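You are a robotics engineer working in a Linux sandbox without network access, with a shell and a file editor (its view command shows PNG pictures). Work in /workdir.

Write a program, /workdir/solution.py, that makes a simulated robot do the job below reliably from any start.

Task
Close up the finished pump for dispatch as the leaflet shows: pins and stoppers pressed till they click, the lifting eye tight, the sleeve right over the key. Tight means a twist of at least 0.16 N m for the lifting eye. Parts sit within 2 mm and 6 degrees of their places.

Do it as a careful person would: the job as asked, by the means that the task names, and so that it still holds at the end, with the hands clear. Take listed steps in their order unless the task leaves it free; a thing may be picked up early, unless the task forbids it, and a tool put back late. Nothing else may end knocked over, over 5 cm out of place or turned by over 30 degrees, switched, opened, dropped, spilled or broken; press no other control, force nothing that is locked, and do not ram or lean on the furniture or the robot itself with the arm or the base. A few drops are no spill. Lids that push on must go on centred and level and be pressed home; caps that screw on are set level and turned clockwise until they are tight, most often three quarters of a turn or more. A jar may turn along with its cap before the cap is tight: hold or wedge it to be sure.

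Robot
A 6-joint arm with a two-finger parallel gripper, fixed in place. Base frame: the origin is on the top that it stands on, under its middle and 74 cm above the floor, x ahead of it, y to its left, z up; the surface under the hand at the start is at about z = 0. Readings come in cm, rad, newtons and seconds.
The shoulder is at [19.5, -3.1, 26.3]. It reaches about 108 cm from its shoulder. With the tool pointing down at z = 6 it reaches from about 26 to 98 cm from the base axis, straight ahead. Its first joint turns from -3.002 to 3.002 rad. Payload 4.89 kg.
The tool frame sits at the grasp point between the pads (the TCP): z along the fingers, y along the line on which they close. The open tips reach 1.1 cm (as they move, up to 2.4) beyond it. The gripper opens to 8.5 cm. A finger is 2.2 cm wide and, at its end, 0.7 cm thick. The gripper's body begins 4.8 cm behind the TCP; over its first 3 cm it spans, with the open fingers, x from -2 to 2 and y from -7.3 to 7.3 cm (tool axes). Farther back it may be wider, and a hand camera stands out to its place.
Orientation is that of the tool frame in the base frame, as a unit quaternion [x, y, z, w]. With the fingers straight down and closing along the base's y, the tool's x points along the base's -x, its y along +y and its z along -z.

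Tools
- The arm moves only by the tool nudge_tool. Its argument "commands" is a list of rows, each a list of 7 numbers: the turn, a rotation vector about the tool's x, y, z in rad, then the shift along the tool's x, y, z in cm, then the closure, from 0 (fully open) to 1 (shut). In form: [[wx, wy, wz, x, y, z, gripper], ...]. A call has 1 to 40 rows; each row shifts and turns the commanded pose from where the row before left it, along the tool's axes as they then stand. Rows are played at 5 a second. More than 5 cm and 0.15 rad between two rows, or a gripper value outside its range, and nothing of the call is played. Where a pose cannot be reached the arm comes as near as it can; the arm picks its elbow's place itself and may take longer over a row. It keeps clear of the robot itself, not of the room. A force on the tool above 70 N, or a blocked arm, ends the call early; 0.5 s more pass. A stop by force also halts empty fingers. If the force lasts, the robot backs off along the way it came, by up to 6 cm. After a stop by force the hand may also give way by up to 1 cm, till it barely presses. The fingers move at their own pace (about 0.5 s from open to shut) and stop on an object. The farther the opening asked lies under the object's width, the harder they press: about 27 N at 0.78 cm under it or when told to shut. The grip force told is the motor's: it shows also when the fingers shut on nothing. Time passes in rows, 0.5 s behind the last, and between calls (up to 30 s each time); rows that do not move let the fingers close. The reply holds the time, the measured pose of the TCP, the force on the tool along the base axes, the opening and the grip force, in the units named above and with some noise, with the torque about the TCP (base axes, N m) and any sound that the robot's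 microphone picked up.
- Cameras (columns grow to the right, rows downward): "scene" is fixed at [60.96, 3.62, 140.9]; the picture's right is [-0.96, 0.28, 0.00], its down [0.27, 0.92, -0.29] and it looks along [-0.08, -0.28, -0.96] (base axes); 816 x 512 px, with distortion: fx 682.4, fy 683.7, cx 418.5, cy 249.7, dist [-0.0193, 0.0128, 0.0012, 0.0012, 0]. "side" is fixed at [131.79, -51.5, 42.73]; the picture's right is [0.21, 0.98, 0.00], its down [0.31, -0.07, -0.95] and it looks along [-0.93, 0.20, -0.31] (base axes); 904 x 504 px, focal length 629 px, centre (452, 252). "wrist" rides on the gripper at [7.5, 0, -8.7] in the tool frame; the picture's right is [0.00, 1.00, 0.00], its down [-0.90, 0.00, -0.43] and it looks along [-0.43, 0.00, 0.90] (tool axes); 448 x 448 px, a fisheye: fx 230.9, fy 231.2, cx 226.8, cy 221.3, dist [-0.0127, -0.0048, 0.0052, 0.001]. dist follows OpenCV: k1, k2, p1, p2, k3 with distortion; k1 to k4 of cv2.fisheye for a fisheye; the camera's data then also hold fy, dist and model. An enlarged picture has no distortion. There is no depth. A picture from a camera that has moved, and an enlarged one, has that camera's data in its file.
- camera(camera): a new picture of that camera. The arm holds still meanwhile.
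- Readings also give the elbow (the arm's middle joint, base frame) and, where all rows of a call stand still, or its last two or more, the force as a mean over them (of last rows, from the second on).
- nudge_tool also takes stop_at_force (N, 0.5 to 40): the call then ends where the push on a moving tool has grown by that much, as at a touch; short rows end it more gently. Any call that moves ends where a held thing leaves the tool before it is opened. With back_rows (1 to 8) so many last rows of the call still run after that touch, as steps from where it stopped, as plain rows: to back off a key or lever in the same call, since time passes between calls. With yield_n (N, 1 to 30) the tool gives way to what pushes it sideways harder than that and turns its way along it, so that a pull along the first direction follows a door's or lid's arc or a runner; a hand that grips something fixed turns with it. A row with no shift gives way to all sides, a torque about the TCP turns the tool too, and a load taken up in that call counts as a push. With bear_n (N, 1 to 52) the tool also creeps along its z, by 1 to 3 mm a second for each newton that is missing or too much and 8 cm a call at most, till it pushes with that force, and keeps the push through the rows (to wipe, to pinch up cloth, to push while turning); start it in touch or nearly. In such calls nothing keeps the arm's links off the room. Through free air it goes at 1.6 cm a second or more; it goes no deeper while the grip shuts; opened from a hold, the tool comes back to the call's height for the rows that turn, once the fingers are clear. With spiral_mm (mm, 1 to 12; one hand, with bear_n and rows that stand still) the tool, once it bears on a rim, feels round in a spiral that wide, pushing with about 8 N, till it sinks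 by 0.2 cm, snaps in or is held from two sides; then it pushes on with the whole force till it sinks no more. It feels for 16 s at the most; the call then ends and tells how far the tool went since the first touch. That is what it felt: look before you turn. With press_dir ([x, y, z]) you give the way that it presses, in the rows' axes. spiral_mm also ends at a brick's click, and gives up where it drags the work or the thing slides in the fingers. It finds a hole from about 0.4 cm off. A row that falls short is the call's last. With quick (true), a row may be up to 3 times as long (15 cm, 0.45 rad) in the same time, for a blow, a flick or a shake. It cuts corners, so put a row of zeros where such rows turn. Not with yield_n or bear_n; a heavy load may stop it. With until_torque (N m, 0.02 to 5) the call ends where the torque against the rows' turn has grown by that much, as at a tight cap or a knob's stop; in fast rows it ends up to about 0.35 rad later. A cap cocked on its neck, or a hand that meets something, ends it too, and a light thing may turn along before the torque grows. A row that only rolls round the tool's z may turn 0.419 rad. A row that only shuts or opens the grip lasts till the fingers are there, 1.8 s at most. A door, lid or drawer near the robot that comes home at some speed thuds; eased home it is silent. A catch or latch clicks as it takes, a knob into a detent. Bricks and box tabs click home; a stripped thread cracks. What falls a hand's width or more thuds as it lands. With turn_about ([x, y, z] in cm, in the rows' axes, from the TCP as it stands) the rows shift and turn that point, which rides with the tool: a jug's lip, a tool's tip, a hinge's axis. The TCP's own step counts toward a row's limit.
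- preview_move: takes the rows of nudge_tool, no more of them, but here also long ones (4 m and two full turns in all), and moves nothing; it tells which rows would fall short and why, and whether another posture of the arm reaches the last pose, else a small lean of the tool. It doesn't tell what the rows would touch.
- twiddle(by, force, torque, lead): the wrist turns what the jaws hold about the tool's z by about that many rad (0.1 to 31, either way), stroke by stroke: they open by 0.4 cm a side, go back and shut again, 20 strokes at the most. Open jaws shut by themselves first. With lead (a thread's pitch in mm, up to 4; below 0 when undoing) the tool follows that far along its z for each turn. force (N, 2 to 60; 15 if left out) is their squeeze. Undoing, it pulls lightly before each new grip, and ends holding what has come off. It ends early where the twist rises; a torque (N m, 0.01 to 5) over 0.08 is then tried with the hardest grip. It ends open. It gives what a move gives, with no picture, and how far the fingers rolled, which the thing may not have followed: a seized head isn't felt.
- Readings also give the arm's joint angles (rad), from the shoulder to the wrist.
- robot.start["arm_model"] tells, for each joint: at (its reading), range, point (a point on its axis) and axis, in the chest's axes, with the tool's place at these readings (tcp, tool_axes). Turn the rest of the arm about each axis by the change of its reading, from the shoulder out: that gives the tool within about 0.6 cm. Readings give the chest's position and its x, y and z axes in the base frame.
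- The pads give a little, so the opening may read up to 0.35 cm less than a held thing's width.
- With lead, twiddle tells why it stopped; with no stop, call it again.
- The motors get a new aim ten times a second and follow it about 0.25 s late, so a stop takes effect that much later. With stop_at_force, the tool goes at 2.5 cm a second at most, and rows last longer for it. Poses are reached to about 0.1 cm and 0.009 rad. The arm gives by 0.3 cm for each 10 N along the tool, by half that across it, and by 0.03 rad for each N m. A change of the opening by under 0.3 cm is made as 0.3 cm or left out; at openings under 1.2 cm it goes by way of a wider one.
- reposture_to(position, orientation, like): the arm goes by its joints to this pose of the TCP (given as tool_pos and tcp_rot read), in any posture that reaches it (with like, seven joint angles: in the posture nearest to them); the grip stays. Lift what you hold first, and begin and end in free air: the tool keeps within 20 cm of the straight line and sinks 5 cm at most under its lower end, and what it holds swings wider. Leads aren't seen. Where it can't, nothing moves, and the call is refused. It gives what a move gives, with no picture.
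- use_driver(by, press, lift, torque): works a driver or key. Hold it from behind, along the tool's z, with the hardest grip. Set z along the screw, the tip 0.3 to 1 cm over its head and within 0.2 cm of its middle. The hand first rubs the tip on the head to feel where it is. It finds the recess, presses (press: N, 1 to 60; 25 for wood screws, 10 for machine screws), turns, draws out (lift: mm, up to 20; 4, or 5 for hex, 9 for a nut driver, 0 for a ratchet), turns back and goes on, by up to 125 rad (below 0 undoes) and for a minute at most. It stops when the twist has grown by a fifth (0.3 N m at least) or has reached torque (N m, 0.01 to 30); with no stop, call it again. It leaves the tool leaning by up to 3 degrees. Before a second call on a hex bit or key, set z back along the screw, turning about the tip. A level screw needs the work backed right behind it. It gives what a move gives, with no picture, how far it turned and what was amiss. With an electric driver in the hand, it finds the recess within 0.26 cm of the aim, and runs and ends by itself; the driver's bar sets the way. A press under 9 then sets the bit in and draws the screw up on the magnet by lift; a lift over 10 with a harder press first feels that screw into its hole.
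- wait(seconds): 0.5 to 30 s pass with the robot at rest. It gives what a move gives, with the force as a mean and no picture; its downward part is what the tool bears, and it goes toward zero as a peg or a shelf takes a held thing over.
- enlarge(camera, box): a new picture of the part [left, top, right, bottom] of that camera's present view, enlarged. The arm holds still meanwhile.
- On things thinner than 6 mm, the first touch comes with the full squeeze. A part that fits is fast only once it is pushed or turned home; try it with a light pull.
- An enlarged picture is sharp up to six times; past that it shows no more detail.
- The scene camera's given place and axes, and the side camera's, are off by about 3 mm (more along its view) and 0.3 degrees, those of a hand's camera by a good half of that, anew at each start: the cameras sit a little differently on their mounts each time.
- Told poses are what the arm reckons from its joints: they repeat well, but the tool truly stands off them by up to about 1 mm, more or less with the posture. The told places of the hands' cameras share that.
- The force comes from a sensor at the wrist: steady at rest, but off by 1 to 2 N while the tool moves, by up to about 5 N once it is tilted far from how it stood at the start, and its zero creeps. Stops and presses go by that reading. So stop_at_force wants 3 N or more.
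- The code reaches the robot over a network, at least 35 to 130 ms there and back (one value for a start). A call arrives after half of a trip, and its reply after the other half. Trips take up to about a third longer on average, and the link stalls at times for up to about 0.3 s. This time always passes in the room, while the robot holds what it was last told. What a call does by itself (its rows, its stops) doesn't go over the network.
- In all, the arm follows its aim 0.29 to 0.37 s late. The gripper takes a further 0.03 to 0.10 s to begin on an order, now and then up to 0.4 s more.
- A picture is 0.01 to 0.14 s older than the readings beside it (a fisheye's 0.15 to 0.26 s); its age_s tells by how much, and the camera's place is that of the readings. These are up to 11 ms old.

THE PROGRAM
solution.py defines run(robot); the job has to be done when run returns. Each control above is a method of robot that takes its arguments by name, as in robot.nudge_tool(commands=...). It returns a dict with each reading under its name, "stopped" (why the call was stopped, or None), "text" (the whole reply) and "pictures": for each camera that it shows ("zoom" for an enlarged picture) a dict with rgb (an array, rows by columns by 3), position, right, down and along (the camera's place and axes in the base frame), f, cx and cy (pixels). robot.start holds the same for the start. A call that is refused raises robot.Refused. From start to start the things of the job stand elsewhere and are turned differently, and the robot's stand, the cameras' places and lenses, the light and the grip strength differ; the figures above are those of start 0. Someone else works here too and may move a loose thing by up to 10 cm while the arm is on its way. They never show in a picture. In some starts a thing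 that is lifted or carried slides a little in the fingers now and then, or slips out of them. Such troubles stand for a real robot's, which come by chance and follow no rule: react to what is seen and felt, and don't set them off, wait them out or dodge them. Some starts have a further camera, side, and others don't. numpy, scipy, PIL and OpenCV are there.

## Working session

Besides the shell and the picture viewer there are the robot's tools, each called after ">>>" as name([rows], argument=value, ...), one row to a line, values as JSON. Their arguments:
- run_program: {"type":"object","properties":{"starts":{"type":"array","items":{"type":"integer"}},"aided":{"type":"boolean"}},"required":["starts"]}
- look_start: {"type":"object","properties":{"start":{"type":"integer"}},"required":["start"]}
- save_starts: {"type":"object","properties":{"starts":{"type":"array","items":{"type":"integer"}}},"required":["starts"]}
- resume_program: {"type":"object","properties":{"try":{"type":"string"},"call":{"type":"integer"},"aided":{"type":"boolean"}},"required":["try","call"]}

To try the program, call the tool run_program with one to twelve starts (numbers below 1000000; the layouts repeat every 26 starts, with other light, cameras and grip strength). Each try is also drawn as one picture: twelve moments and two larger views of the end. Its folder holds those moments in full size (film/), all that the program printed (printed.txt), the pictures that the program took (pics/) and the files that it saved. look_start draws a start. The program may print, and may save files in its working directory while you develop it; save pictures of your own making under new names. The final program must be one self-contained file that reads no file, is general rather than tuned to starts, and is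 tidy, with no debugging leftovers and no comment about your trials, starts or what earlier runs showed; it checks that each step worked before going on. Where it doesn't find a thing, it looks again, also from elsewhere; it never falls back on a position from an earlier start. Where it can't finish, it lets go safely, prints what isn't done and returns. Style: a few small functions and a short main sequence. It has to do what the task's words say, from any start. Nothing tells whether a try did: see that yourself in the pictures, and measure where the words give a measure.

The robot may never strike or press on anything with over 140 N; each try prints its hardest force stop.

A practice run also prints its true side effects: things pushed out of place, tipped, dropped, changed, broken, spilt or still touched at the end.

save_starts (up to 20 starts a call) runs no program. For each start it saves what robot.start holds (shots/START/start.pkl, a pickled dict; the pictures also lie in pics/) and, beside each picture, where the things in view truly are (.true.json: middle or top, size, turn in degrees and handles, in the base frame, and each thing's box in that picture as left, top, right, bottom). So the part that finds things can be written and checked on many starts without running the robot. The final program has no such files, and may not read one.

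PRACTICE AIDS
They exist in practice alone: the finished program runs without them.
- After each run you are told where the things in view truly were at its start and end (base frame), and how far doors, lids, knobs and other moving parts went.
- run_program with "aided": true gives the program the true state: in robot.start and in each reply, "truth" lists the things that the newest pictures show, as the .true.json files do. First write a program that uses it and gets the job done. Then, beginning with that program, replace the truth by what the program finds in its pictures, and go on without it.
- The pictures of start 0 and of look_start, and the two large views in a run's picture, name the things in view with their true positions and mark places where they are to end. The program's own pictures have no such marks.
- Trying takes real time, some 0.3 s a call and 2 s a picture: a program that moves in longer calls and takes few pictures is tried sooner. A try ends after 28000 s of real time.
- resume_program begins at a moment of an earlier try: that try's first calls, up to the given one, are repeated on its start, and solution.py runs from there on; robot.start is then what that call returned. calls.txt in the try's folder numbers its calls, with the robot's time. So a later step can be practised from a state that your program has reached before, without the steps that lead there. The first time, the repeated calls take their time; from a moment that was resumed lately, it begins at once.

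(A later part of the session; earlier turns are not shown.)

```bash
cd /workdir && cat src/h_find.py
```

```text
# ---------------------------------------------------------------- finding things

WANTED = ['rest', 'rack', *(seat.name for seat in SEATS)]
WORK_AREA = 55                    # how far from the pump things are looked for


@dataclass
class Bench:
    """What is known to stand on the bench."""
    pump: Thing
    fixed: list = field(default_factory=list)
    loose: list = field(default_factory=list)
    fitted: list = field(default_factory=list)        # parts in their seats, in the pump's frame
    ground: list = field(default_factory=list)        # places where the bench has borne something
    hints: list = field(default_factory=list)         # (match, thing) that the scene camera left in doubt
    mistakes: list = field(default_factory=list)      # places where the scene camera is not to be trusted

    def assembly(self):
        return [self.pump, *(part.at(self.pump.pose @ part.pose) for part in self.fitted)]

    def things(self, but=None):
        return [STAND, *self.assembly(), *self.fixed, *(t for t in self.loose if t is not but)]

    def lacking(self):
        names = [thing.name for thing in self.loose + self.fitted]
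        return [name for name in KINDS if names.count(name) < WANTED.count(name)]

    def inset(self, places):
        """How far within the proven part of the bench each place lies."""
        hull = cv2.convexHull(np.float32([self.pump.centre[:2], *self.ground]))
        return np.array([cv2.pointPolygonTest(hull, (x, y), True) for x, y, _ in places])

    def is_free(self, place):
        """Whether a part at this place is neither one already known, nor a seat's look-alike."""
        parts = [thing for thing in self.loose if KINDS[thing.name].holds]
        return (all(norm(part.centre - place) > min(2.5, 0.7 * part.shape.radius) for part in parts)
                and all(norm(self.part_at(seat).centre - place) > 0.7 for seat in SEATS))

    def part_at(self, seat):
        """The seat's part, as it would sit there."""
        return Thing(seat.name, SHAPES[seat.name], self.pump.pose @ seat.pose)

    def perched(self, name):
        """Parts of this name, as they would stand on their holders."""
        return [Thing(name, SHAPES[name], holder.pose @ pose(place))
                for holder in self.loose for on, place in KINDS[name].perches if holder.name == on]

    def add(self, thing):
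        self.loose.append(thing)
        if not is_on_pump(thing):
            self.ground.append(thing.centre[:2])


def bearing(place):
    return math.atan2(place[1] - SHOULDER[1], place[0] - SHOULDER[0])


def stand_by(arm, angle, things):
    """Takes the hand high up, toward this bearing."""
    arm.travel(links(np.array([[np.clip(angle, -1.8, 1.8), 0, 1.5, 1.5, PI / 2, 0]]))[0][0], things)


def find_pump(arm):
    shape, ahead = SHAPES['pump'], bearing(arm.pose[:3, 3])
    for swing in (0, 1, -1):
        if swing:
            stand_by(arm, ahead + swing, [STAND])
        picture = arm.scene_picture()
        for spot in spots(picture, shape, detailed, TOP)[:25]:
            guesses = [Thing('pump', shape, pose(spot * (1, 1, 0)) @ spin) for spin in spins(90)]
            score, pump = best_of(guesses, picture, 9)
            if score > 0.45:
                return pump
    raise Setback('the pump is not in sight')


def viewpoints(place, back, things, tilts=(0, 0.4, -0.4, 0.8)):
    """Tool poses that point at the place from so far back, and the cost of each."""
    tools = np.array([pose(place) @ spins(12) @ pose(turn=(PI + tilt) * Y) @ pose(-back * Z) for tilt in tilts])
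    tools = tools.reshape(-1, 4, 4)
    costs = crowding(tools, hand_balls(8.5), things) + crowding(raised(tools, -3), hand_balls(8.5), things)
    return tools, costs + sight_cost(tools, place, things) + 2 + 2 * tools[:, 2, 2]


def go_and_look(arm, place, back, things, tilts=(0, 0.4, -0.4, 0.8), earlier=()):
    """Points the hand at the place, from another side than in the earlier pictures, if it can."""
    tools, costs = viewpoints(place, back, things, tilts)
    costs += 0.03 * norm(tools - arm.pose, axis=(1, 2))
    for picture in earlier:
        apart = unit((tools @ HAND_CAMERA)[:, :3, 3] - place) - unit(picture.eye - place)
        costs += 3 * np.exp(-(norm(apart, axis=1) / 0.5) ** 2)
    for best in np.argsort(costs)[:min(3, np.isfinite(costs).sum())]:
        with suppress(Setback):
            arm.travel(tools[best], things)
            return True
    return False


def reconcile(rough, sightings):
    """The pump's pose, and the camera's error on its mount, that explain these (picture, pump) best."""
    slack = np.array([1, 1, 0.05, 0.001, 0.001, 0.03, 0.2, 0.2, 0.2, 0.004, 0.004, 0.004])
    points = np.array([(x, y, TOP) for x in range(-8, 16, 2) for y in (-4, 0, 4)])

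    def poses(amounts):
        shift, turn, camera_shift, camera_turn = np.split(amounts * slack, 4)
        return rough.pose @ pose(shift, turn), pose(camera_shift, camera_turn)

    def misses(amounts):
        (pump_pose, mount), rows = poses(amounts), [amounts]
        for picture, pump in sightings:
            seen = apply(pump.pose, points)
            drawn = apply(picture.pose @ inv(picture.pose @ mount) @ pump_pose, points)
            miss = (picture.project(drawn) - picture.project(seen))[picture.shows(seen)]
            rows.append(miss.ravel() / picture.pixels_per_cm(seen.mean(0)) / (0.02 * len(miss) ** 0.5))
        return np.concatenate(rows)

    return poses(least_squares(misses, np.zeros(12)).x)


def calibrate(arm, bench):
    """Looks at the pump from several sides, which tells its pose and how both cameras sit."""
    pictures, sightings, rough, arm.mount_error = [], [], bench.pump, pose()
    for x, back, tilts in ((2, 20, [0]), (SMALL_PORT, 9, [0]), (LARGE_PORT, 9, [0]), (SMALL_PORT, 10, [0.5, -0.5]),
                           (LARGE_PORT, 10, [0.5, -0.5]), (BOSS, 8, [0])):
        place = apply(rough.pose, np.array([(x, 0, TOP)]))[0]
        if go_and_look(arm, place, back, bench.things(), tilts, pictures):
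            pictures.append(arm.hand_picture(place, 0.45 * back + 4))
            pump = best_of([rough], pictures[-1], 2.5)[1]
            score, pump = refined(pump, pictures[-1], pose(place), [0.3, 0.3, 0.3, 0.005, 0.005, 0.02], 0.4)
            sightings += [(pictures[-1], pump)] if score > 0.4 else []
    if len(sightings) < 3:
        raise Setback('the pump is not where the scene camera shows it')
    pump_pose, arm.mount_error = reconcile(rough, sightings)
    bench.pump, arm.scene_error = rough.at(pump_pose), pump_pose @ inv(rough.pose) @ arm.scene_error


def find_leaflet(pump, picture):
    """The leaflet, which stands alongside the pump: (match, thing)."""
    guesses = [Thing('leaflet', SHAPES['leaflet'], pump.pose @ side @ pose((x, y, 0), turn * Z))
               for side in spins(2) for x in (-12, -4, 4, 12) for y in (18, 26, 34, 42)
               for turn in np.linspace(-0.48, 0.48, 17)]
    return best_of(guesses, picture, 5.5)


def find_bins(pump, picture):
    """Boxes round the tall blue things."""
    ticks = np.arange(-90, 90)
    cells = np.stack(np.meshgrid(ticks, ticks, [0]), -1)[:, :, 0]
    ground = apply(pump.pose, cells)
    blue = blue_areas(picture) * ~blue_islet(picture, picture.scale())
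    tall = np.min([cv2.remap(blue, picture.project(ground + z * Z).astype(np.float32), None,
                             cv2.INTER_NEAREST, borderMode=cv2.BORDER_REPLICATE) for z in (1, 10)], 0)
    tall *= picture.shows(ground + Z, 0) & (distances([pump, STAND], ground + Z, 4) > 3)
    for x, y, wide, deep, area in cv2.connectedComponentsWithStats(tall)[2][1:]:
        if area > 10:
            shape = Shape(1, plain=[Block(wide / 2 + 1, deep / 2 + 1, 1, 0, 14)])
            yield Thing('bin', shape, pump.pose @ pose(cells[y, x] + (wide / 2, deep / 2, 0)))


def turned(thing, angle):
    return thing.at(pose(thing.centre, angle * Z) @ pose(-thing.centre) @ thing.pose)


def turned_about(thing):
    """The thing, turned on the spot in each way that looks different."""
    fold = KINDS[thing.name].fold if abs(thing.pose[2, 2]) > 0.99 else 1
    count = 2 * math.ceil(thing.shape.radius / thing.shape.grain)
    return [turned(thing, 2 * PI * i / count) for i in range(1 if fold == ROUND else count // fold)]


def on_holders(name, picture, bench):
    """How well a thing of this name fits each of its perches: (match, thing)."""
    return [best_of(turned_about(thing), picture, 0.4, bench.things()) for thing in bench.perched(name)]


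def on_bench(name, picture, bench):
    """Where things of this name seem to lie on the bench: (match, thing)."""
    kind, shape, known = KINDS[name], SHAPES[name], bench.things()
    places = spots(picture, shape, kind.cue, 1)
    places = places[~picture.hidden(places * (1, 1, 0.2), known)]
    lying = [Thing(name, shape, pose(place * (1, 1, 0)) @ resting(name, kind.rests[0])) for place in places
             if norm(place - bench.pump.centre) < WORK_AREA and bench.is_free(place)]
    return [best_of(turned_about(thing), picture, 0.7 * shape.radius, known) for thing in lying]


def refit(rough, picture, screens):
    """The thing, slid and turned any way round on its support to fit the picture: (match, thing)."""
    thing = best_of(turned_about(rough), picture, min(2, rough.shape.radius), screens)[1]
    return surest(best_of([way], picture, 0, screens) for way in (thing, turned(thing, PI)))


def confirm(rough, arm, bench):
    """Adds the thing to the bench if a closer picture bears it out; returns whether it did."""
    known, sure = bench.things(), KINDS[rough.name].sure
    score, thing = refit(rough, arm.scene_picture(rough.centre, rough.shape.radius + 1.5), known)
    points = apply(thing.pose, thing.shape.skin)
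    stands_clear = distances(known, points[points[:, 2] < 0.4], 1).min(initial=1) > 0.5       # no mere corner
    is_trusted = stands_clear and all(norm(thing.centre - place) > 1 for place in bench.mistakes)
    note('confirm', thing.name, score, thing.centre, is_trusted, thing=thing)  #DEV
    if score > sure and is_trusted and bench.is_free(thing.centre):
        bench.add(thing)
    elif score > 0.5 * sure:
        bench.hints.append((score - 0.2 * (not is_trusted), thing))
    return thing in bench.loose


def scene_views(arm, bench):
    """Ever more of the scene camera's pictures, each with the way in which it is searched."""
    yield arm.scene_picture(), on_bench
    for holder in [thing for thing in bench.loose if not KINDS[thing.name].holds]:
        yield arm.scene_picture(holder.centre, holder.shape.radius + 1), on_holders
    for place in sorted(grid(WORK_AREA, 24), key=lambda place: abs(place) @ (1, 3, 0)):
        yield arm.scene_picture(apply(bench.pump.pose, place[None])[0], 20), on_bench


def scan(arm, bench, side):
    """Finds the things that are lacking, if they lie in their usual way and in the scene camera's sight."""
    if bench.lacking():
        stand_by(arm, bearing(bench.pump.centre) + side, bench.things())
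    views, tried = scene_views(arm, bench), []
    while bench.lacking() and (view := next(views, None)):
        picture, sightings = view
        for name in bench.lacking():
            fits = sightings(name, picture, bench) if SHAPES[name].grain * picture.scale() > 0.6 else []
            for rough in distinct(fit for fit in fits if fit[0] > 0.65 * KINDS[name].sure):
                is_new = all(norm(rough.centre - thing.centre) > 0.5 for thing in tried if thing.name == name)
                if is_new and name in bench.lacking() and bench.is_free(rough.centre):
                    confirm(rough, arm, bench)
                    tried.append(rough)


def two_views(arm, place, radius, things):
    """Close pictures of what is within radius of the place, from two sides."""
    pictures = []
    for _ in range(2):
        go_and_look(arm, place, 6 + radius, things, earlier=pictures)
        pictures.append(arm.hand_picture(place, radius + 2.5))
    return pictures


def unsupported(thing, others):
    """By how much the thing would be sunk in the bench, or float over all that could bear it."""
    points = apply(thing.pose, thing.shape.corners)
    lowest = points[:, 2].min()
    return max(0, -lowest - 0.2, min(lowest, distances(others, points, 2).min()) - 0.3)


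def fit_freely(name, place, pictures, known):
    """The thing near the place in these two pictures, tipped in any way: (match, thing)."""
    shape, fits = SHAPES[name], []
    blur, slack = shape.radius / 14, [0.3, 0.3, 0.3, 0.15, 0.15, 0.15]
    offsets = grid(shape.radius, 2 * blur)
    depths = np.outer(np.arange(-2, 3, blur), unit(pictures[0].eye - place))

    def rough(way):
        first, thing = placed(Thing(name, shape, pose(place) @ way), pictures[0], offsets, blur)
        second, thing = placed(thing, pictures[1], depths, blur)
        return first + second, thing

    for tip in np.radians(np.arange(0, KINDS[name].tip + 1, 15)):
        for _, thing in sorted(map(rough, attitudes(name, tip)), key=lambda fit: -fit[0])[:5]:
            for reach in (3 * blur, blur):
                score, thing = agreed(thing, pictures, slack, reach, known)
            fits.append((score - unsupported(thing, known), thing))
    note('rank', np.argmax([f[0] for f in fits]))  #DEV
    return surest(fits)


def fit_anyhow(name, place, pictures, bench):
    """The thing near the place, on its holder or on the bench unless it is plainly tipped: (match, thing)."""
    known = bench.things()
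    score, tipped = fit_freely(name, place, pictures, known)
    plain = [thing for thing in bench.perched(name) if norm(thing.centre - tipped.centre) < 1]
    plain += [tipped.at(pose(tipped.centre * (1, 1, 0)) @ resting(name, turn)) for turn in KINDS[name].rests]
    fits = [agreed(refit(thing, picture, known)[1], pictures, [0.3, 0.3, 0.05, 0, 0, 0.15], 0.3, known)
            for thing in plain for picture in pictures]
    note('free', score, tipped.centre, 'plain', np.array([f[0] for f in fits]))  #DEV
    return surest([(score - 0.1, tipped), *fits])


def inspect(arm, bench, guesses):
    """Looks closely at these guesses in turn, and adds the lacking things that are really there."""
    for guess in guesses:
        if guess.name in bench.lacking() and bench.is_free(guess.centre):
            pictures = two_views(arm, guess.centre, 1.5 * guess.shape.radius, bench.things())
            score, thing = fit_anyhow(guess.name, guess.centre, pictures, bench)
            for back, p in ((2, pictures[0]), (0, pictures[1])): note('locate', guess.name, score, thing.centre, thing.pose[:3, 2], thing=thing, lead=guess.centre, camera=p.pose, back=back, screens=p.screens[0].pose, w=arm.opening)  #DEV
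            if score > KINDS[guess.name].sure and bench.is_free(thing.centre):
                bench.add(thing)


def locate(arm, bench, name, place):
    """Looks down with the hand's camera for a lacking thing that lies within some 12 cm of the place."""
    kind, shape, known = KINDS[name], SHAPES[name], bench.things()
    if name not in bench.lacking() or not go_and_look(arm, place, 18, known, (0, 0.4, 0.8)):
        return
    picture = arm.hand_picture(place, 12)
    ends = picture.place_of(picture.project(spots(picture, shape, kind.cue, place[2])), 0)
    hits = [first_hit(picture.eye, end, known) for end in ends]
    guesses = [Thing(name, shape, pose(hit) @ resting(name, kind.rests[0])) for hit in hits]
    guesses += [thing for thing in bench.perched(name) if picture.shows(thing.centre)]
    fits = [best_of(turned_about(guess), picture, shape.radius) for guess in guesses]
    fits = [(score - 0.02 * norm(thing.centre - place), thing) for score, thing in fits
            if score > 0.2 and bench.is_free(thing.centre)]
    note('leads', name, place, len(guesses), [(round(s, 2), *t.centre.round()) for s, t in sorted(fits, key=lambda f: -f[0])[:1]], wide=picture.pose, bench=vars(bench))  #DEV
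    inspect(arm, bench, distinct(fits)[:3])


def hunt(arm, bench, near):
    """Looks for what is lacking: with the scene camera, then closely at its hints, then from near outward."""
    for side in (1.3, -1.3):
        scan(arm, bench, side)
    hints, bench.hints = [hint for hint in bench.hints if hint[1].name in bench.lacking()], []
    inspect(arm, bench, distinct(hint for hint in hints if bench.is_free(hint[1].centre))[:8])
    places = apply(bench.pump.pose, grid(WORK_AREA, 15))
    for place in sorted(places[bench.inset(places) > -10], key=lambda place: norm(place - near)):
        for name in bench.lacking():
            locate(arm, bench, name, place)


def review(arm, bench, name, place):
    """Keeps what still lies as it did, and looks for the rest: first for this part, near this place."""
    stand_by(arm, bearing(bench.pump.centre) + 1.3, bench.things())
    earlier, bench.loose = bench.loose, []
    inspect(arm, bench, [thing for thing in earlier if not confirm(thing, arm, bench)])
    locate(arm, bench, name, place)
    hunt(arm, bench, place)


def find_mouth(arm, bench, sleeve):
    """Looks at one end of the sleeve, to make sure which is the open one."""
    tools, costs = viewpoints(sleeve.centre, 10, bench.things())
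    facing = unit((tools @ HAND_CAMERA)[:, :3, 3] - sleeve.centre) @ sleeve.pose[:3, 2]
    best = np.argmin(costs - 8 * abs(facing).clip(0, 0.7))
    if costs[best] == np.inf:
        return
    arm.travel(tools[best], bench.things())
    picture, others = arm.hand_picture(sleeve.centre, 5.5), bench.things(but=sleeve)
    end_for_end = pose(2 * sleeve.shape.centre, PI * Y)
    open_toward = sleeve.at(sleeve.pose @ end_for_end) if facing[best] > 0 else sleeve
    score, open_toward = best_of([open_toward], picture, 0.6, others)
    note('mouth', score, match(Thing('mouth', MOUTH, open_toward.pose), picture, others), facing[best], thing=open_toward, tool=arm.pose, w=arm.opening)  #DEV
    if score < 0.8 * KINDS['sleeve'].sure:
        raise Setback('the sleeve is not where it was')
    is_open = match(Thing('mouth', MOUTH, open_toward.pose), picture, others) > 0.6
    sleeve.pose = open_toward.pose if is_open else open_toward.pose @ end_for_end


def take_stock(arm):
    """Learns where everything stands."""
    bench = Bench(find_pump(arm))
    sighted = []
    for side in (1.3, -1.3):
        stand_by(arm, bearing(bench.pump.centre) + side, bench.things())
        picture = arm.scene_picture()
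        sighted.append((*find_leaflet(bench.pump, picture), picture))
        if sighted[-1][0] > 0.4:
            break
    score, leaflet, picture = surest(sighted)
    note('leaflet', score, leaflet.pose[:3, 3], thing=leaflet)  #DEV
    bench.fixed = [leaflet, *find_bins(bench.pump, picture)]
    calibrate(arm, bench)
    for thing in bench.fixed:
        thing.pose = arm.scene_error @ thing.pose
    note('pump', bench.pump.pose[:3, 3], arm.mount_error[:3, 3], pump=bench.pump, mount=arm.mount_error, scene=arm.scene_error)  #DEV
    hunt(arm, bench, bench.pump.centre)
    return bench
```

```bash
cd /workdir && cat src/i_skills.py
```

```text
# ---------------------------------------------------------------- looking at a seat

def pump_shift(bench, picture, place, screens):
    """How the pump appears moved near the place in this picture, through the arm's small errors."""
    slack = [0.1, 0.1, 0.1, 0.002, 0.002, 0.005]
    return align(bench.assembly(), [picture], pose(place), slack, 0.3, screens)


def seal_in_view(home, pictures):
    """The seal in its port or on the port's rim; None if the port's blue ledge lies bare."""
    radius, overhang = home.shape.blocks[0].half_x + 0.1, 0
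    rim = apply(home.pose @ spins(48), np.array([(radius, -0.01, 0.5), (radius, 0.01, 0.5)]))
    for picture in pictures:
        edges = nearest_edges(picture, picture.project(rim), 0.5 * picture.pixels_per_cm(home.centre))[0]
        beyond = norm((picture.place_of(edges, rim[0, 0, 2]) - home.centre)[:, :2], axis=1) - radius
        overhang = max(overhang, np.percentile(beyond, 90))
    face, flange = (apply(home.pose, circle(radius + more, 0.45)) for more in (-0.4, 0.25))
    tint = np.mean([picture.blueness(face) - picture.blueness(flange) for picture in pictures])
    for back, picture in ((2, pictures[0]), (0, pictures[1])): note('examine', home.name, overhang, tint, thing=home, camera=picture.pose, back=back, screens=picture.screens[0].pose, w=5)  #DEV
    if overhang > 0.11:
        return best_of([home.at(home.pose @ pose(0.35 * Z))], pictures[0], radius)[1]
    return home if tint < 0.11 else None


def part_in_view(home, pictures, others):
    """The part in its seat or just above it; None if there is none."""
    kind, grain, fits = KINDS[home.name], home.shape.grain, []
    for out in np.linspace(0, kind.entry, 1 + math.ceil(kind.entry / 0.6)):
        guesses = [home.at(home.pose @ pose(out * Z) @ way)
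                   for way in spins(48)[:1 if kind.fold == ROUND else 48 // kind.fold]]
        part = search(guesses, pictures[0], grid(0.7 if out else 0.2, grain), 0.6 * grain, others)
        part.pose = align([part], pictures, part.pose, [0.15, 0.15, 0.3, 0.05, 0.05, 0.1], 0.35, others) @ part.pose
        fits.append((np.mean([match(part, picture, others) for picture in pictures]), part))
    score, part = surest(fits)
    for back, picture in ((2, pictures[0]), (0, pictures[1])): note('examine', home.name, score, match(part, picture, others), np.array([f[0] for f in fits]), (inv(home.pose) @ part.pose)[:3, 3], turn_between(home.pose, part.pose), thing=part, camera=picture.pose, back=back, screens=picture.screens[0].pose, w=1)  #DEV
    return part if score > kind.sure and (inv(home.pose) @ part.pose)[2, 3] > -0.25 else None


def examine(arm, bench, seat):
    """The part that lies in or on the seat, as seen from two sides; None if there is none."""
    home = bench.part_at(seat)
    pictures = two_views(arm, home.centre, home.shape.radius, [*bench.things(), home])
    for picture in pictures:
        picture.pose = inv(pump_shift(bench, picture, home.centre, [home])) @ picture.pose
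    return seal_in_view(home, pictures) if 'seal' in seat.name else part_in_view(home, pictures, bench.assembly())


def misfit(bench, seat, part):
    """How far the part is off its seat: sideways, outward, and in its turn."""
    home = bench.part_at(seat)
    offset = (part.centre - home.centre) @ home.pose[:3, :3]
    turns = np.array([turn_between(home.pose @ spin, part.pose) for spin in spins(seat.fold)])
    return norm(offset[:2]), offset[2], norm(turns * (1, 1, seat.fold < ROUND), axis=1).min()


def is_home(bench, seat, part):
    return part is not None and np.all(np.less(misfit(bench, seat, part), (0.25, 0.2, 0.11)))


def is_started(bench, seat, part):
    """Whether the part has found its seat, and only has to be nudged, pressed or screwed home."""
    limits = (2 if 'seal' in seat.name else 0.3, KINDS[seat.name].caught + 0.1, 0.2)
    return part is not None and seat.name in FASTENERS and np.all(np.less(misfit(bench, seat, part), limits))


# ---------------------------------------------------------------- fetching a part

def free_spots(bench, part):
    """A few places on the bench, within easy reach, with much room round them."""
    places = apply(bench.pump.pose, grid(WORK_AREA, 2)) * (1, 1, 0)
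    inside = bench.inset(places)
    room = np.minimum(distances(bench.things(but=part), places + 0.3 * Z, 10), inside + part.shape.radius + 2)
    merit = room - 0.25 * (abs(norm((places - SHOULDER)[:, :2], axis=1) - 60) - 12).clip(0)
    merit[(room < part.shape.radius + 1) | (inside < 0)] = -np.inf
    chosen = []
    while merit.max() > -np.inf and len(chosen) < 4:
        chosen.append(places[merit.argmax()])
        merit[norm(places - chosen[-1], axis=1) < 8] = -np.inf
    return chosen


def choose(bench, seat, shunned):
    """The part that is easiest to bring to this seat, or that is in its way, and the plan for it."""
    goals = bench.pump.pose @ seat.pose @ spins(seat.fold)
    parts = [part for part in bench.loose if part.name == seat.name]
    parts = list(filter(is_on_pump, parts)) or parts
    options = [(part, direct_plan(part, goals, bench.things(but=part), shunned)) for part in parts]
    if not any(plan and plan.cost < 7 + plan.hold.risk for _, plan in options):
        options += [(part, detour_plan(part, goals, bench.things(but=part), free_spots(bench, part), shunned))
                    for part in parts]
    options = [(part, plan) for part, plan in options if plan]
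    if not options:
        bench.mistakes += [part.centre for part in parts]
        raise Setback(f'no {seat.name} is to be had')
    return min(options, key=lambda option: option[1].cost)


def in_fingers(arm, part, hold, grip):
    """The part in the tool's frame, once the fingers have centred it and perhaps squashed it."""
    held = part.at(inv(arm.pose) @ part.pose)
    held.pose[1, 3] = inv(grip)[1, 3]
    if hold.soft:
        squash = np.diag([1, (arm.opening + 0.15) / hold.width, 1, 1])
        held.shape = seal_shape(hold.width / 2, at=inv(held.pose) @ squash @ held.pose)
    return held


def approach(arm, bench, part, plan):
    """Hovers over the part and corrects its pose; returns whether it lies as the plan takes it to."""
    arm.grip(plan.hold.wide)
    arm.travel(hover(part.pose @ plan.grip), bench.things())
    picture, others = arm.hand_picture(part.centre, part.shape.radius + 1.2), bench.things(but=part)
    (score, expected), (better, moved) = best_of([part], picture, 0.25, others), refit(part, picture, others)
    sure = KINDS[part.name].sure
    note('hover', part.name, score, expected.centre - part.centre, 'MOVED' if better > max(score + 0.1, sure) else '', better, len(outline([part], picture, others)) / len(outline([part], picture)), thing=moved if better > max(score + 0.1, sure) else expected, tool=arm.pose, w=arm.opening)  #DEV
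    if better > max(score + 0.1, sure):
        part.pose = moved.pose
        return False
    if score > 0.8 * sure:
        part.pose = expected.pose
    elif len(outline([part], picture, others)) > 0.8 * len(outline([part], picture)):       # nothing hides it
        bench.loose.remove(part)
        bench.mistakes.append(part.centre)
        raise Setback(f'the {part.name} is not where it was')
    return True


def pick_up(arm, bench, part, plan):
    tool, arm.clicked = part.pose @ plan.grip, False
    bench.loose.remove(part)
    arm.settle(hover(tool, 0.25))
    if arm.feel(tool, 5, 0.2) < 0.2:
        arm.grip(plan.hold.shut)
        arm.held, arm.hold = in_fingers(arm, part, plan.hold, plan.grip), plan.hold
    note('gripped', arm.opening, arm.squeeze, plan.hold.width, (inv(tool) @ arm.pose)[:3, 3], bool(arm.held))  #DEV
    if not arm.is_holding():
        let_go(arm, plan.hold)
        raise Setback(f'the fingers missed the {part.name}')
    arm.move(way_out(part) @ arm.pose)
    check_grip(arm)


def let_go(arm, hold):
    """Opens the fingers and draws back."""
    arm.held = None
    arm.grip(hold.wide)
    arm.move(hover(arm.pose))


def check_grip(arm):
    if not arm.is_holding():
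        raise Setback(f'the {arm.held.name} slipped out of the fingers')


def lay_down(arm, bench, lie):
    part, tool = Thing(arm.held.name, SHAPES[arm.held.name], lie), lie @ inv(arm.held.pose)
    tool = raised(tool, max(0, 0.1 - pad_corners(tool, arm.hold.gripped)[:, 2].min()))
    arm.travel(raised(tool, 3), bench.things())
    check_grip(arm)
    arm.move(raised(tool, 1.5))
    arm.feel(tool, 4)
    let_go(arm, arm.hold)
    locate(arm, bench, part.name, part.centre)


def put_aside(arm, bench):
    """Lays the held part on a free spot, tilted as little as its lie on the bench allows."""
    grip, name = inv(arm.held.pose), arm.held.name
    upright = resting(name, turn_between(pose(), pose(turn=PI * Y) @ arm.held.pose))
    for lies in (ways_to_lie(name, KINDS[name].rests), [upright]):
        ways = ways_down(lies, arm.hold, grip, free_spots(bench, arm.held), bench.things())
        if ways:
            return lay_down(arm, bench, ways[0][1])
    raise Setback(f'there is no room to put the {name} down')


def fetch(arm, bench, seat, shunned):
    """Gets a part for the seat into the hand, by way of a better place if need be; returns its goal."""
    for _ in range(6):
        for part in bench.loose:
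            if part.name == seat.name == 'sleeve' and not is_on_pump(part):
                find_mouth(arm, bench, part)
        part, plan = choose(bench, seat, shunned)
        note('PLAN', seat.name, plan.cost, plan.seated, part.centre, 'width', plan.hold.width, 'tilts', np.degrees(np.arccos(-np.array([(part.pose @ plan.grip)[2, 2], (plan.goal @ plan.grip)[2, 2]]).clip(-1, 1))).round())  #DEV
        if approach(arm, bench, part, plan):
            shunned.append(part.pose @ plan.grip)
            pick_up(arm, bench, part, plan)
            if plan.seated:
                return plan.goal
            lay_down(arm, bench, plan.goal)
    raise Setback(f'the {seat.name} does not come to lie well')


# ---------------------------------------------------------------- fitting a part

def find_in_hand(arm, picture, screens):
    """The held part as the picture shows it: near where it was gripped, unless it has plainly slid."""
    part, grain = arm.held.at(arm.pose @ arm.held.pose), arm.held.shape.grain
    pads = arm.pose @ pose((tip_reach(arm.opening) - 0.5) * Z)
    score, steady = refined(part, picture, pads, [0.2, 0.1, 0.05, 0.02, 0.03, 0.04], 0.35, screens)
    offsets, fits = grid(1, grain) @ pads[:3, [0, 2, 1]].T, []
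    for angle in np.linspace(-0.6, 0.6, 9):
        swung = steady.at(pads @ pose(turn=angle * Y) @ inv(pads) @ steady.pose)
        fit, swung = placed(swung, picture, offsets, 0.6 * grain, screens)
        fits.append((fit - 0.4 * abs(angle), swung))
    better, slid = refined(surest(fits)[1], picture, pads, [0.2, 0.03, 0.2, 0.02, 0.1, 0.04], 0.2, screens)
    note('hand', part.name, score, (inv(pads) @ steady.pose @ inv(part.pose) @ pads)[:3, 3], turn_between(pads, steady.pose @ inv(part.pose) @ pads), 'SLID' if score < 0.3 else 'slid', better, (inv(pads) @ slid.pose @ inv(part.pose) @ pads)[:3, 3], turn_between(pads, slid.pose @ inv(part.pose) @ pads), arm.squeeze, thing=steady, held=arm.held, tool=arm.pose, w=arm.opening)  #DEV
    if max(score, better - 0.15) < 0.3:
        raise Setback(f'the {part.name} does not lie well in the fingers')
    return steady if score >= 0.3 else slid


def line_up(arm, bench, goal):
    """Looks at the held part before its seat: corrects its pose in the hand and returns the seat's."""
    arm.travel(goal @ pose((KINDS[arm.held.name].entry + LOOKOUT) * Z) @ inv(arm.held.pose), bench.things())
    check_grip(arm)
    part = arm.held.at(arm.pose @ arm.held.pose)
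    picture = arm.hand_picture((part.centre + goal[:3, 3]) / 2, part.shape.radius + 3)
    part = find_in_hand(arm, picture, bench.assembly())
    arm.held.pose = inv(arm.pose) @ part.pose
    note('pump', (pump_shift(bench, picture, goal[:3, 3], [part]) @ goal)[:3, 3] - goal[:3, 3])  #DEV
    return pump_shift(bench, picture, goal[:3, 3], [part]) @ goal


def try_in(arm, goal):
    """Feels the held part into its seat, as far as the fingers can take it; returns whether it went."""
    kind, grip, inward = KINDS[arm.held.name], inv(arm.held.pose), -goal[:3, 2]
    short = shortfall(arm.held.name, arm.hold, grip)

    def is_in():
        note('in', (inv(goal) @ arm.pose @ arm.held.pose)[:3, 3], short, arm.force, bool(arm.stopped), arm.clicked, arm.squeeze)  #DEV
        check_grip(arm)
        *aside, out = (inv(goal) @ arm.pose @ arm.held.pose)[:3, 3]
        return norm(aside) < 0.5 and out < max(kind.caught, short + 0.15)

    if short > kind.short[1] + 0.3:
        raise Setback(f'the {arm.held.name} has slid too far in the fingers')
    arm.settle(goal @ pose((kind.entry + 0.6) * Z) @ grip)
    arm.feel(goal @ pose((short - GIVE * kind.push) * Z) @ grip, max(4, kind.push))
    if kind.push and not is_in():
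        arm.bear(inward, kind.push, 3, spiral_mm=4)
        note('SPIRAL', arm.text[-130:])  #DEV
    if is_in() and kind.push and short < 0.1:
        arm.bear(inward, kind.push, 12, yield_n=2)
    if is_in():
        return True
    arm.move(goal @ pose((kind.entry + LOOKOUT) * Z) @ grip)
    return False


def set_in(arm, bench, goal):
    if not any(try_in(arm, line_up(arm, bench, goal)) for _ in range(3)):
        raise Setback(f'the {arm.held.name} does not go in')
    let_go(arm, arm.hold)


def centre_seal(arm, bench, seat):
    """Nudges a seal that has stayed on its port's rim to the middle, from two sides in turn."""
    if not is_started(bench, seat, seal := examine(arm, bench, seat)) or is_home(bench, seat, seal):
        return seal
    home, hold = bench.part_at(seat), KINDS[seat.name].holds[1]
    tools = np.array([tool for _, tool in grasps(home.at(home.pose @ pose(0.5 * Z)), [hold])])
    costs, way = visit_cost(tools, hold, home.centre, bench.things()), unit((seal.centre - home.centre) * (1, 1, 0))
    for _ in range(2):
        tool = tools[np.argmin(costs - 10 * abs(tools[:, :3, 1] @ way))]
        arm.grip(hold.width + 2.6)
        arm.travel(raised(tool, 2), bench.things())
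        arm.feel(tool, 4)
        arm.grip(hold.width - 0.15)
        let_go(arm, hold)
        way = tool[:3, 0]
    return examine(arm, bench, seat)


def press(arm, bench, seat):
    """Presses a pin or a stopper with the shut fingertips until it clicks home."""
    part = bench.part_at(seat)
    top = apply(part.pose, part.shape.corners.max(0) * Z[None])[0]
    tools, _ = viewpoints(top, tip_reach(0), bench.things(), [0, 0.25, -0.25])
    tools = np.array([raised(tool, 1.1 * abs(tool[2, 0])) for tool in tools])
    costs = crowding(raised(tools, 0.1), hand_balls(0), bench.things()) + crowding(hover(tools), hand_balls(0), [])
    tool = tools[np.argmin(costs + 20 * abs(tools[:, 2, 0]) + 0.2 * norm(tools - arm.pose, axis=(1, 2)))]
    arm.grip(0)
    arm.travel(raised(tool, 3), [*bench.things(), part])
    arm.settle(raised(tool, 1.5))
    for force in (26, 38):
        out = arm.feel(raised(tool, -GIVE * force - 0.4), force) - GIVE * force - 0.4
        note('press', out, arm.force, bool(arm.stopped), arm.clicked, abs(tool[2, 0]))  #DEV
        if out < 0.2 and arm.clicked:
            break
    arm.move(raised(tool, 3))
    if out >= 0.2:
        raise Setback(f'the {seat.name} sticks before it clicks')
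    return examine(arm, bench, seat)


def screw_in(arm, bench, seat):
    """Turns the eye, half a turn at a time, until it is tight."""
    eye = examine(arm, bench, seat)
    if not is_started(bench, seat, eye):
        raise Setback('the eye does not stand in its hole')
    home = bench.part_at(seat)
    across = eye.pose[:3, 0] @ home.pose[:3, :2]
    eye.pose = home.pose @ pose(misfit(bench, seat, eye)[1] * Z, math.atan2(across[1], across[0]) * Z)
    tool = next(tool for _, tool in grasps(eye, KINDS['eye'].holds[:1]))
    roll = joints(tool)[0, 5]
    start = (roll + PI / 2) % PI - PI / 2             # the wrist's angle at which the first stroke begins
    tool = tool @ pose(turn=(start - roll) * Z)
    arm.grip(5.2)
    arm.travel(raised(tool, 4), [*bench.things(), eye])
    for _ in range(24):
        arm.settle(tool)
        arm.grip(0)
        rows = math.ceil((PI / 2 - start) / 0.085)
        arm.send([(0, 0, (PI / 2 - start) / rows, 0, 0, 0)] * rows, bear_n=3, until_torque=0.25)
        note('stroke', arm.pose[:3, 3], arm.opening, arm.force, arm.torque, (arm.stopped or '')[:50])  #DEV
        arm.aim, tight = arm.pose, 'torque' in (arm.stopped or '')
        tool = raised(tool, arm.pose[2, 3] - tool[2, 3]) @ pose(turn=(-PI / 2 - start) * Z)
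        start = -PI / 2
        arm.grip(5.2)
        if tight:
            arm.move(raised(arm.pose, 4))
            return examine(arm, bench, seat)
        arm.move(tool @ pose(turn=PI / 2 * Z))
    raise Setback('the eye does not get tight')


FASTENERS = {'large seal': centre_seal, 'small seal': centre_seal, 'pin': press, 'stopper': press, 'eye': screw_in}


# ---------------------------------------------------------------- the job

def free_hand(arm, bench):
    if arm.is_holding():
        put_aside(arm, bench)
    arm.held = None


def regroup(arm, bench, seat):
    """After a setback: frees the hand and looks for the parts anew; returns the one at the seat, if any."""
    place = first_hit(arm.pose[:3, 3], arm.pose[:3, 3] * (1, 1, 0), bench.things())
    free_hand(arm, bench)
    bench.loose = [thing for thing in bench.loose if not is_on_pump(thing)]
    part = examine(arm, bench, seat)
    if part is None:
        review(arm, bench, seat.name, place)
    return part


def fill(arm, bench, seat):
    """Fills one seat, trying anew where something goes wrong; returns whether it is filled."""
    shunned, fastened = [], False
    for attempt in range(16):
        try:
            part = regroup(arm, bench, seat) if attempt else None
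            if part is None and all(thing.name != seat.name for thing in bench.loose):
                print(f'{seat.name}: there is none to be found')
                break
            if not is_home(bench, seat, part) and (fastened or not is_started(bench, seat, part)):
                fastened = False
                bench.loose += [part] if part else []
                set_in(arm, bench, fetch(arm, bench, seat, shunned))
            fastened = True
            part = FASTENERS.get(seat.name, examine)(arm, bench, seat)
            if not is_home(bench, seat, part):
                raise Setback(f'the {seat.name} does not sit right')
            bench.fitted.append(part.at(inv(bench.pump.pose) @ part.pose))
            return True
        except (Setback, arm.robot.Refused) as trouble:
            print(f'{seat.name}: {trouble}')
    return False


def run(robot):
    arm, bench, todo = Arm(robot), None, list(SEATS)
    try:
        bench = take_stock(arm)
        while todo and fill(arm, bench, todo[0]):
            todo.pop(0)
        free_hand(arm, bench)
        stand_by(arm, bearing(bench.pump.centre) + 1, bench.things())
    except (Setback, robot.Refused) as trouble:
        print(trouble)
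    print('Not fitted: ' + ', '.join(seat.name for seat in todo) if todo else 'The pump is closed up.')
```

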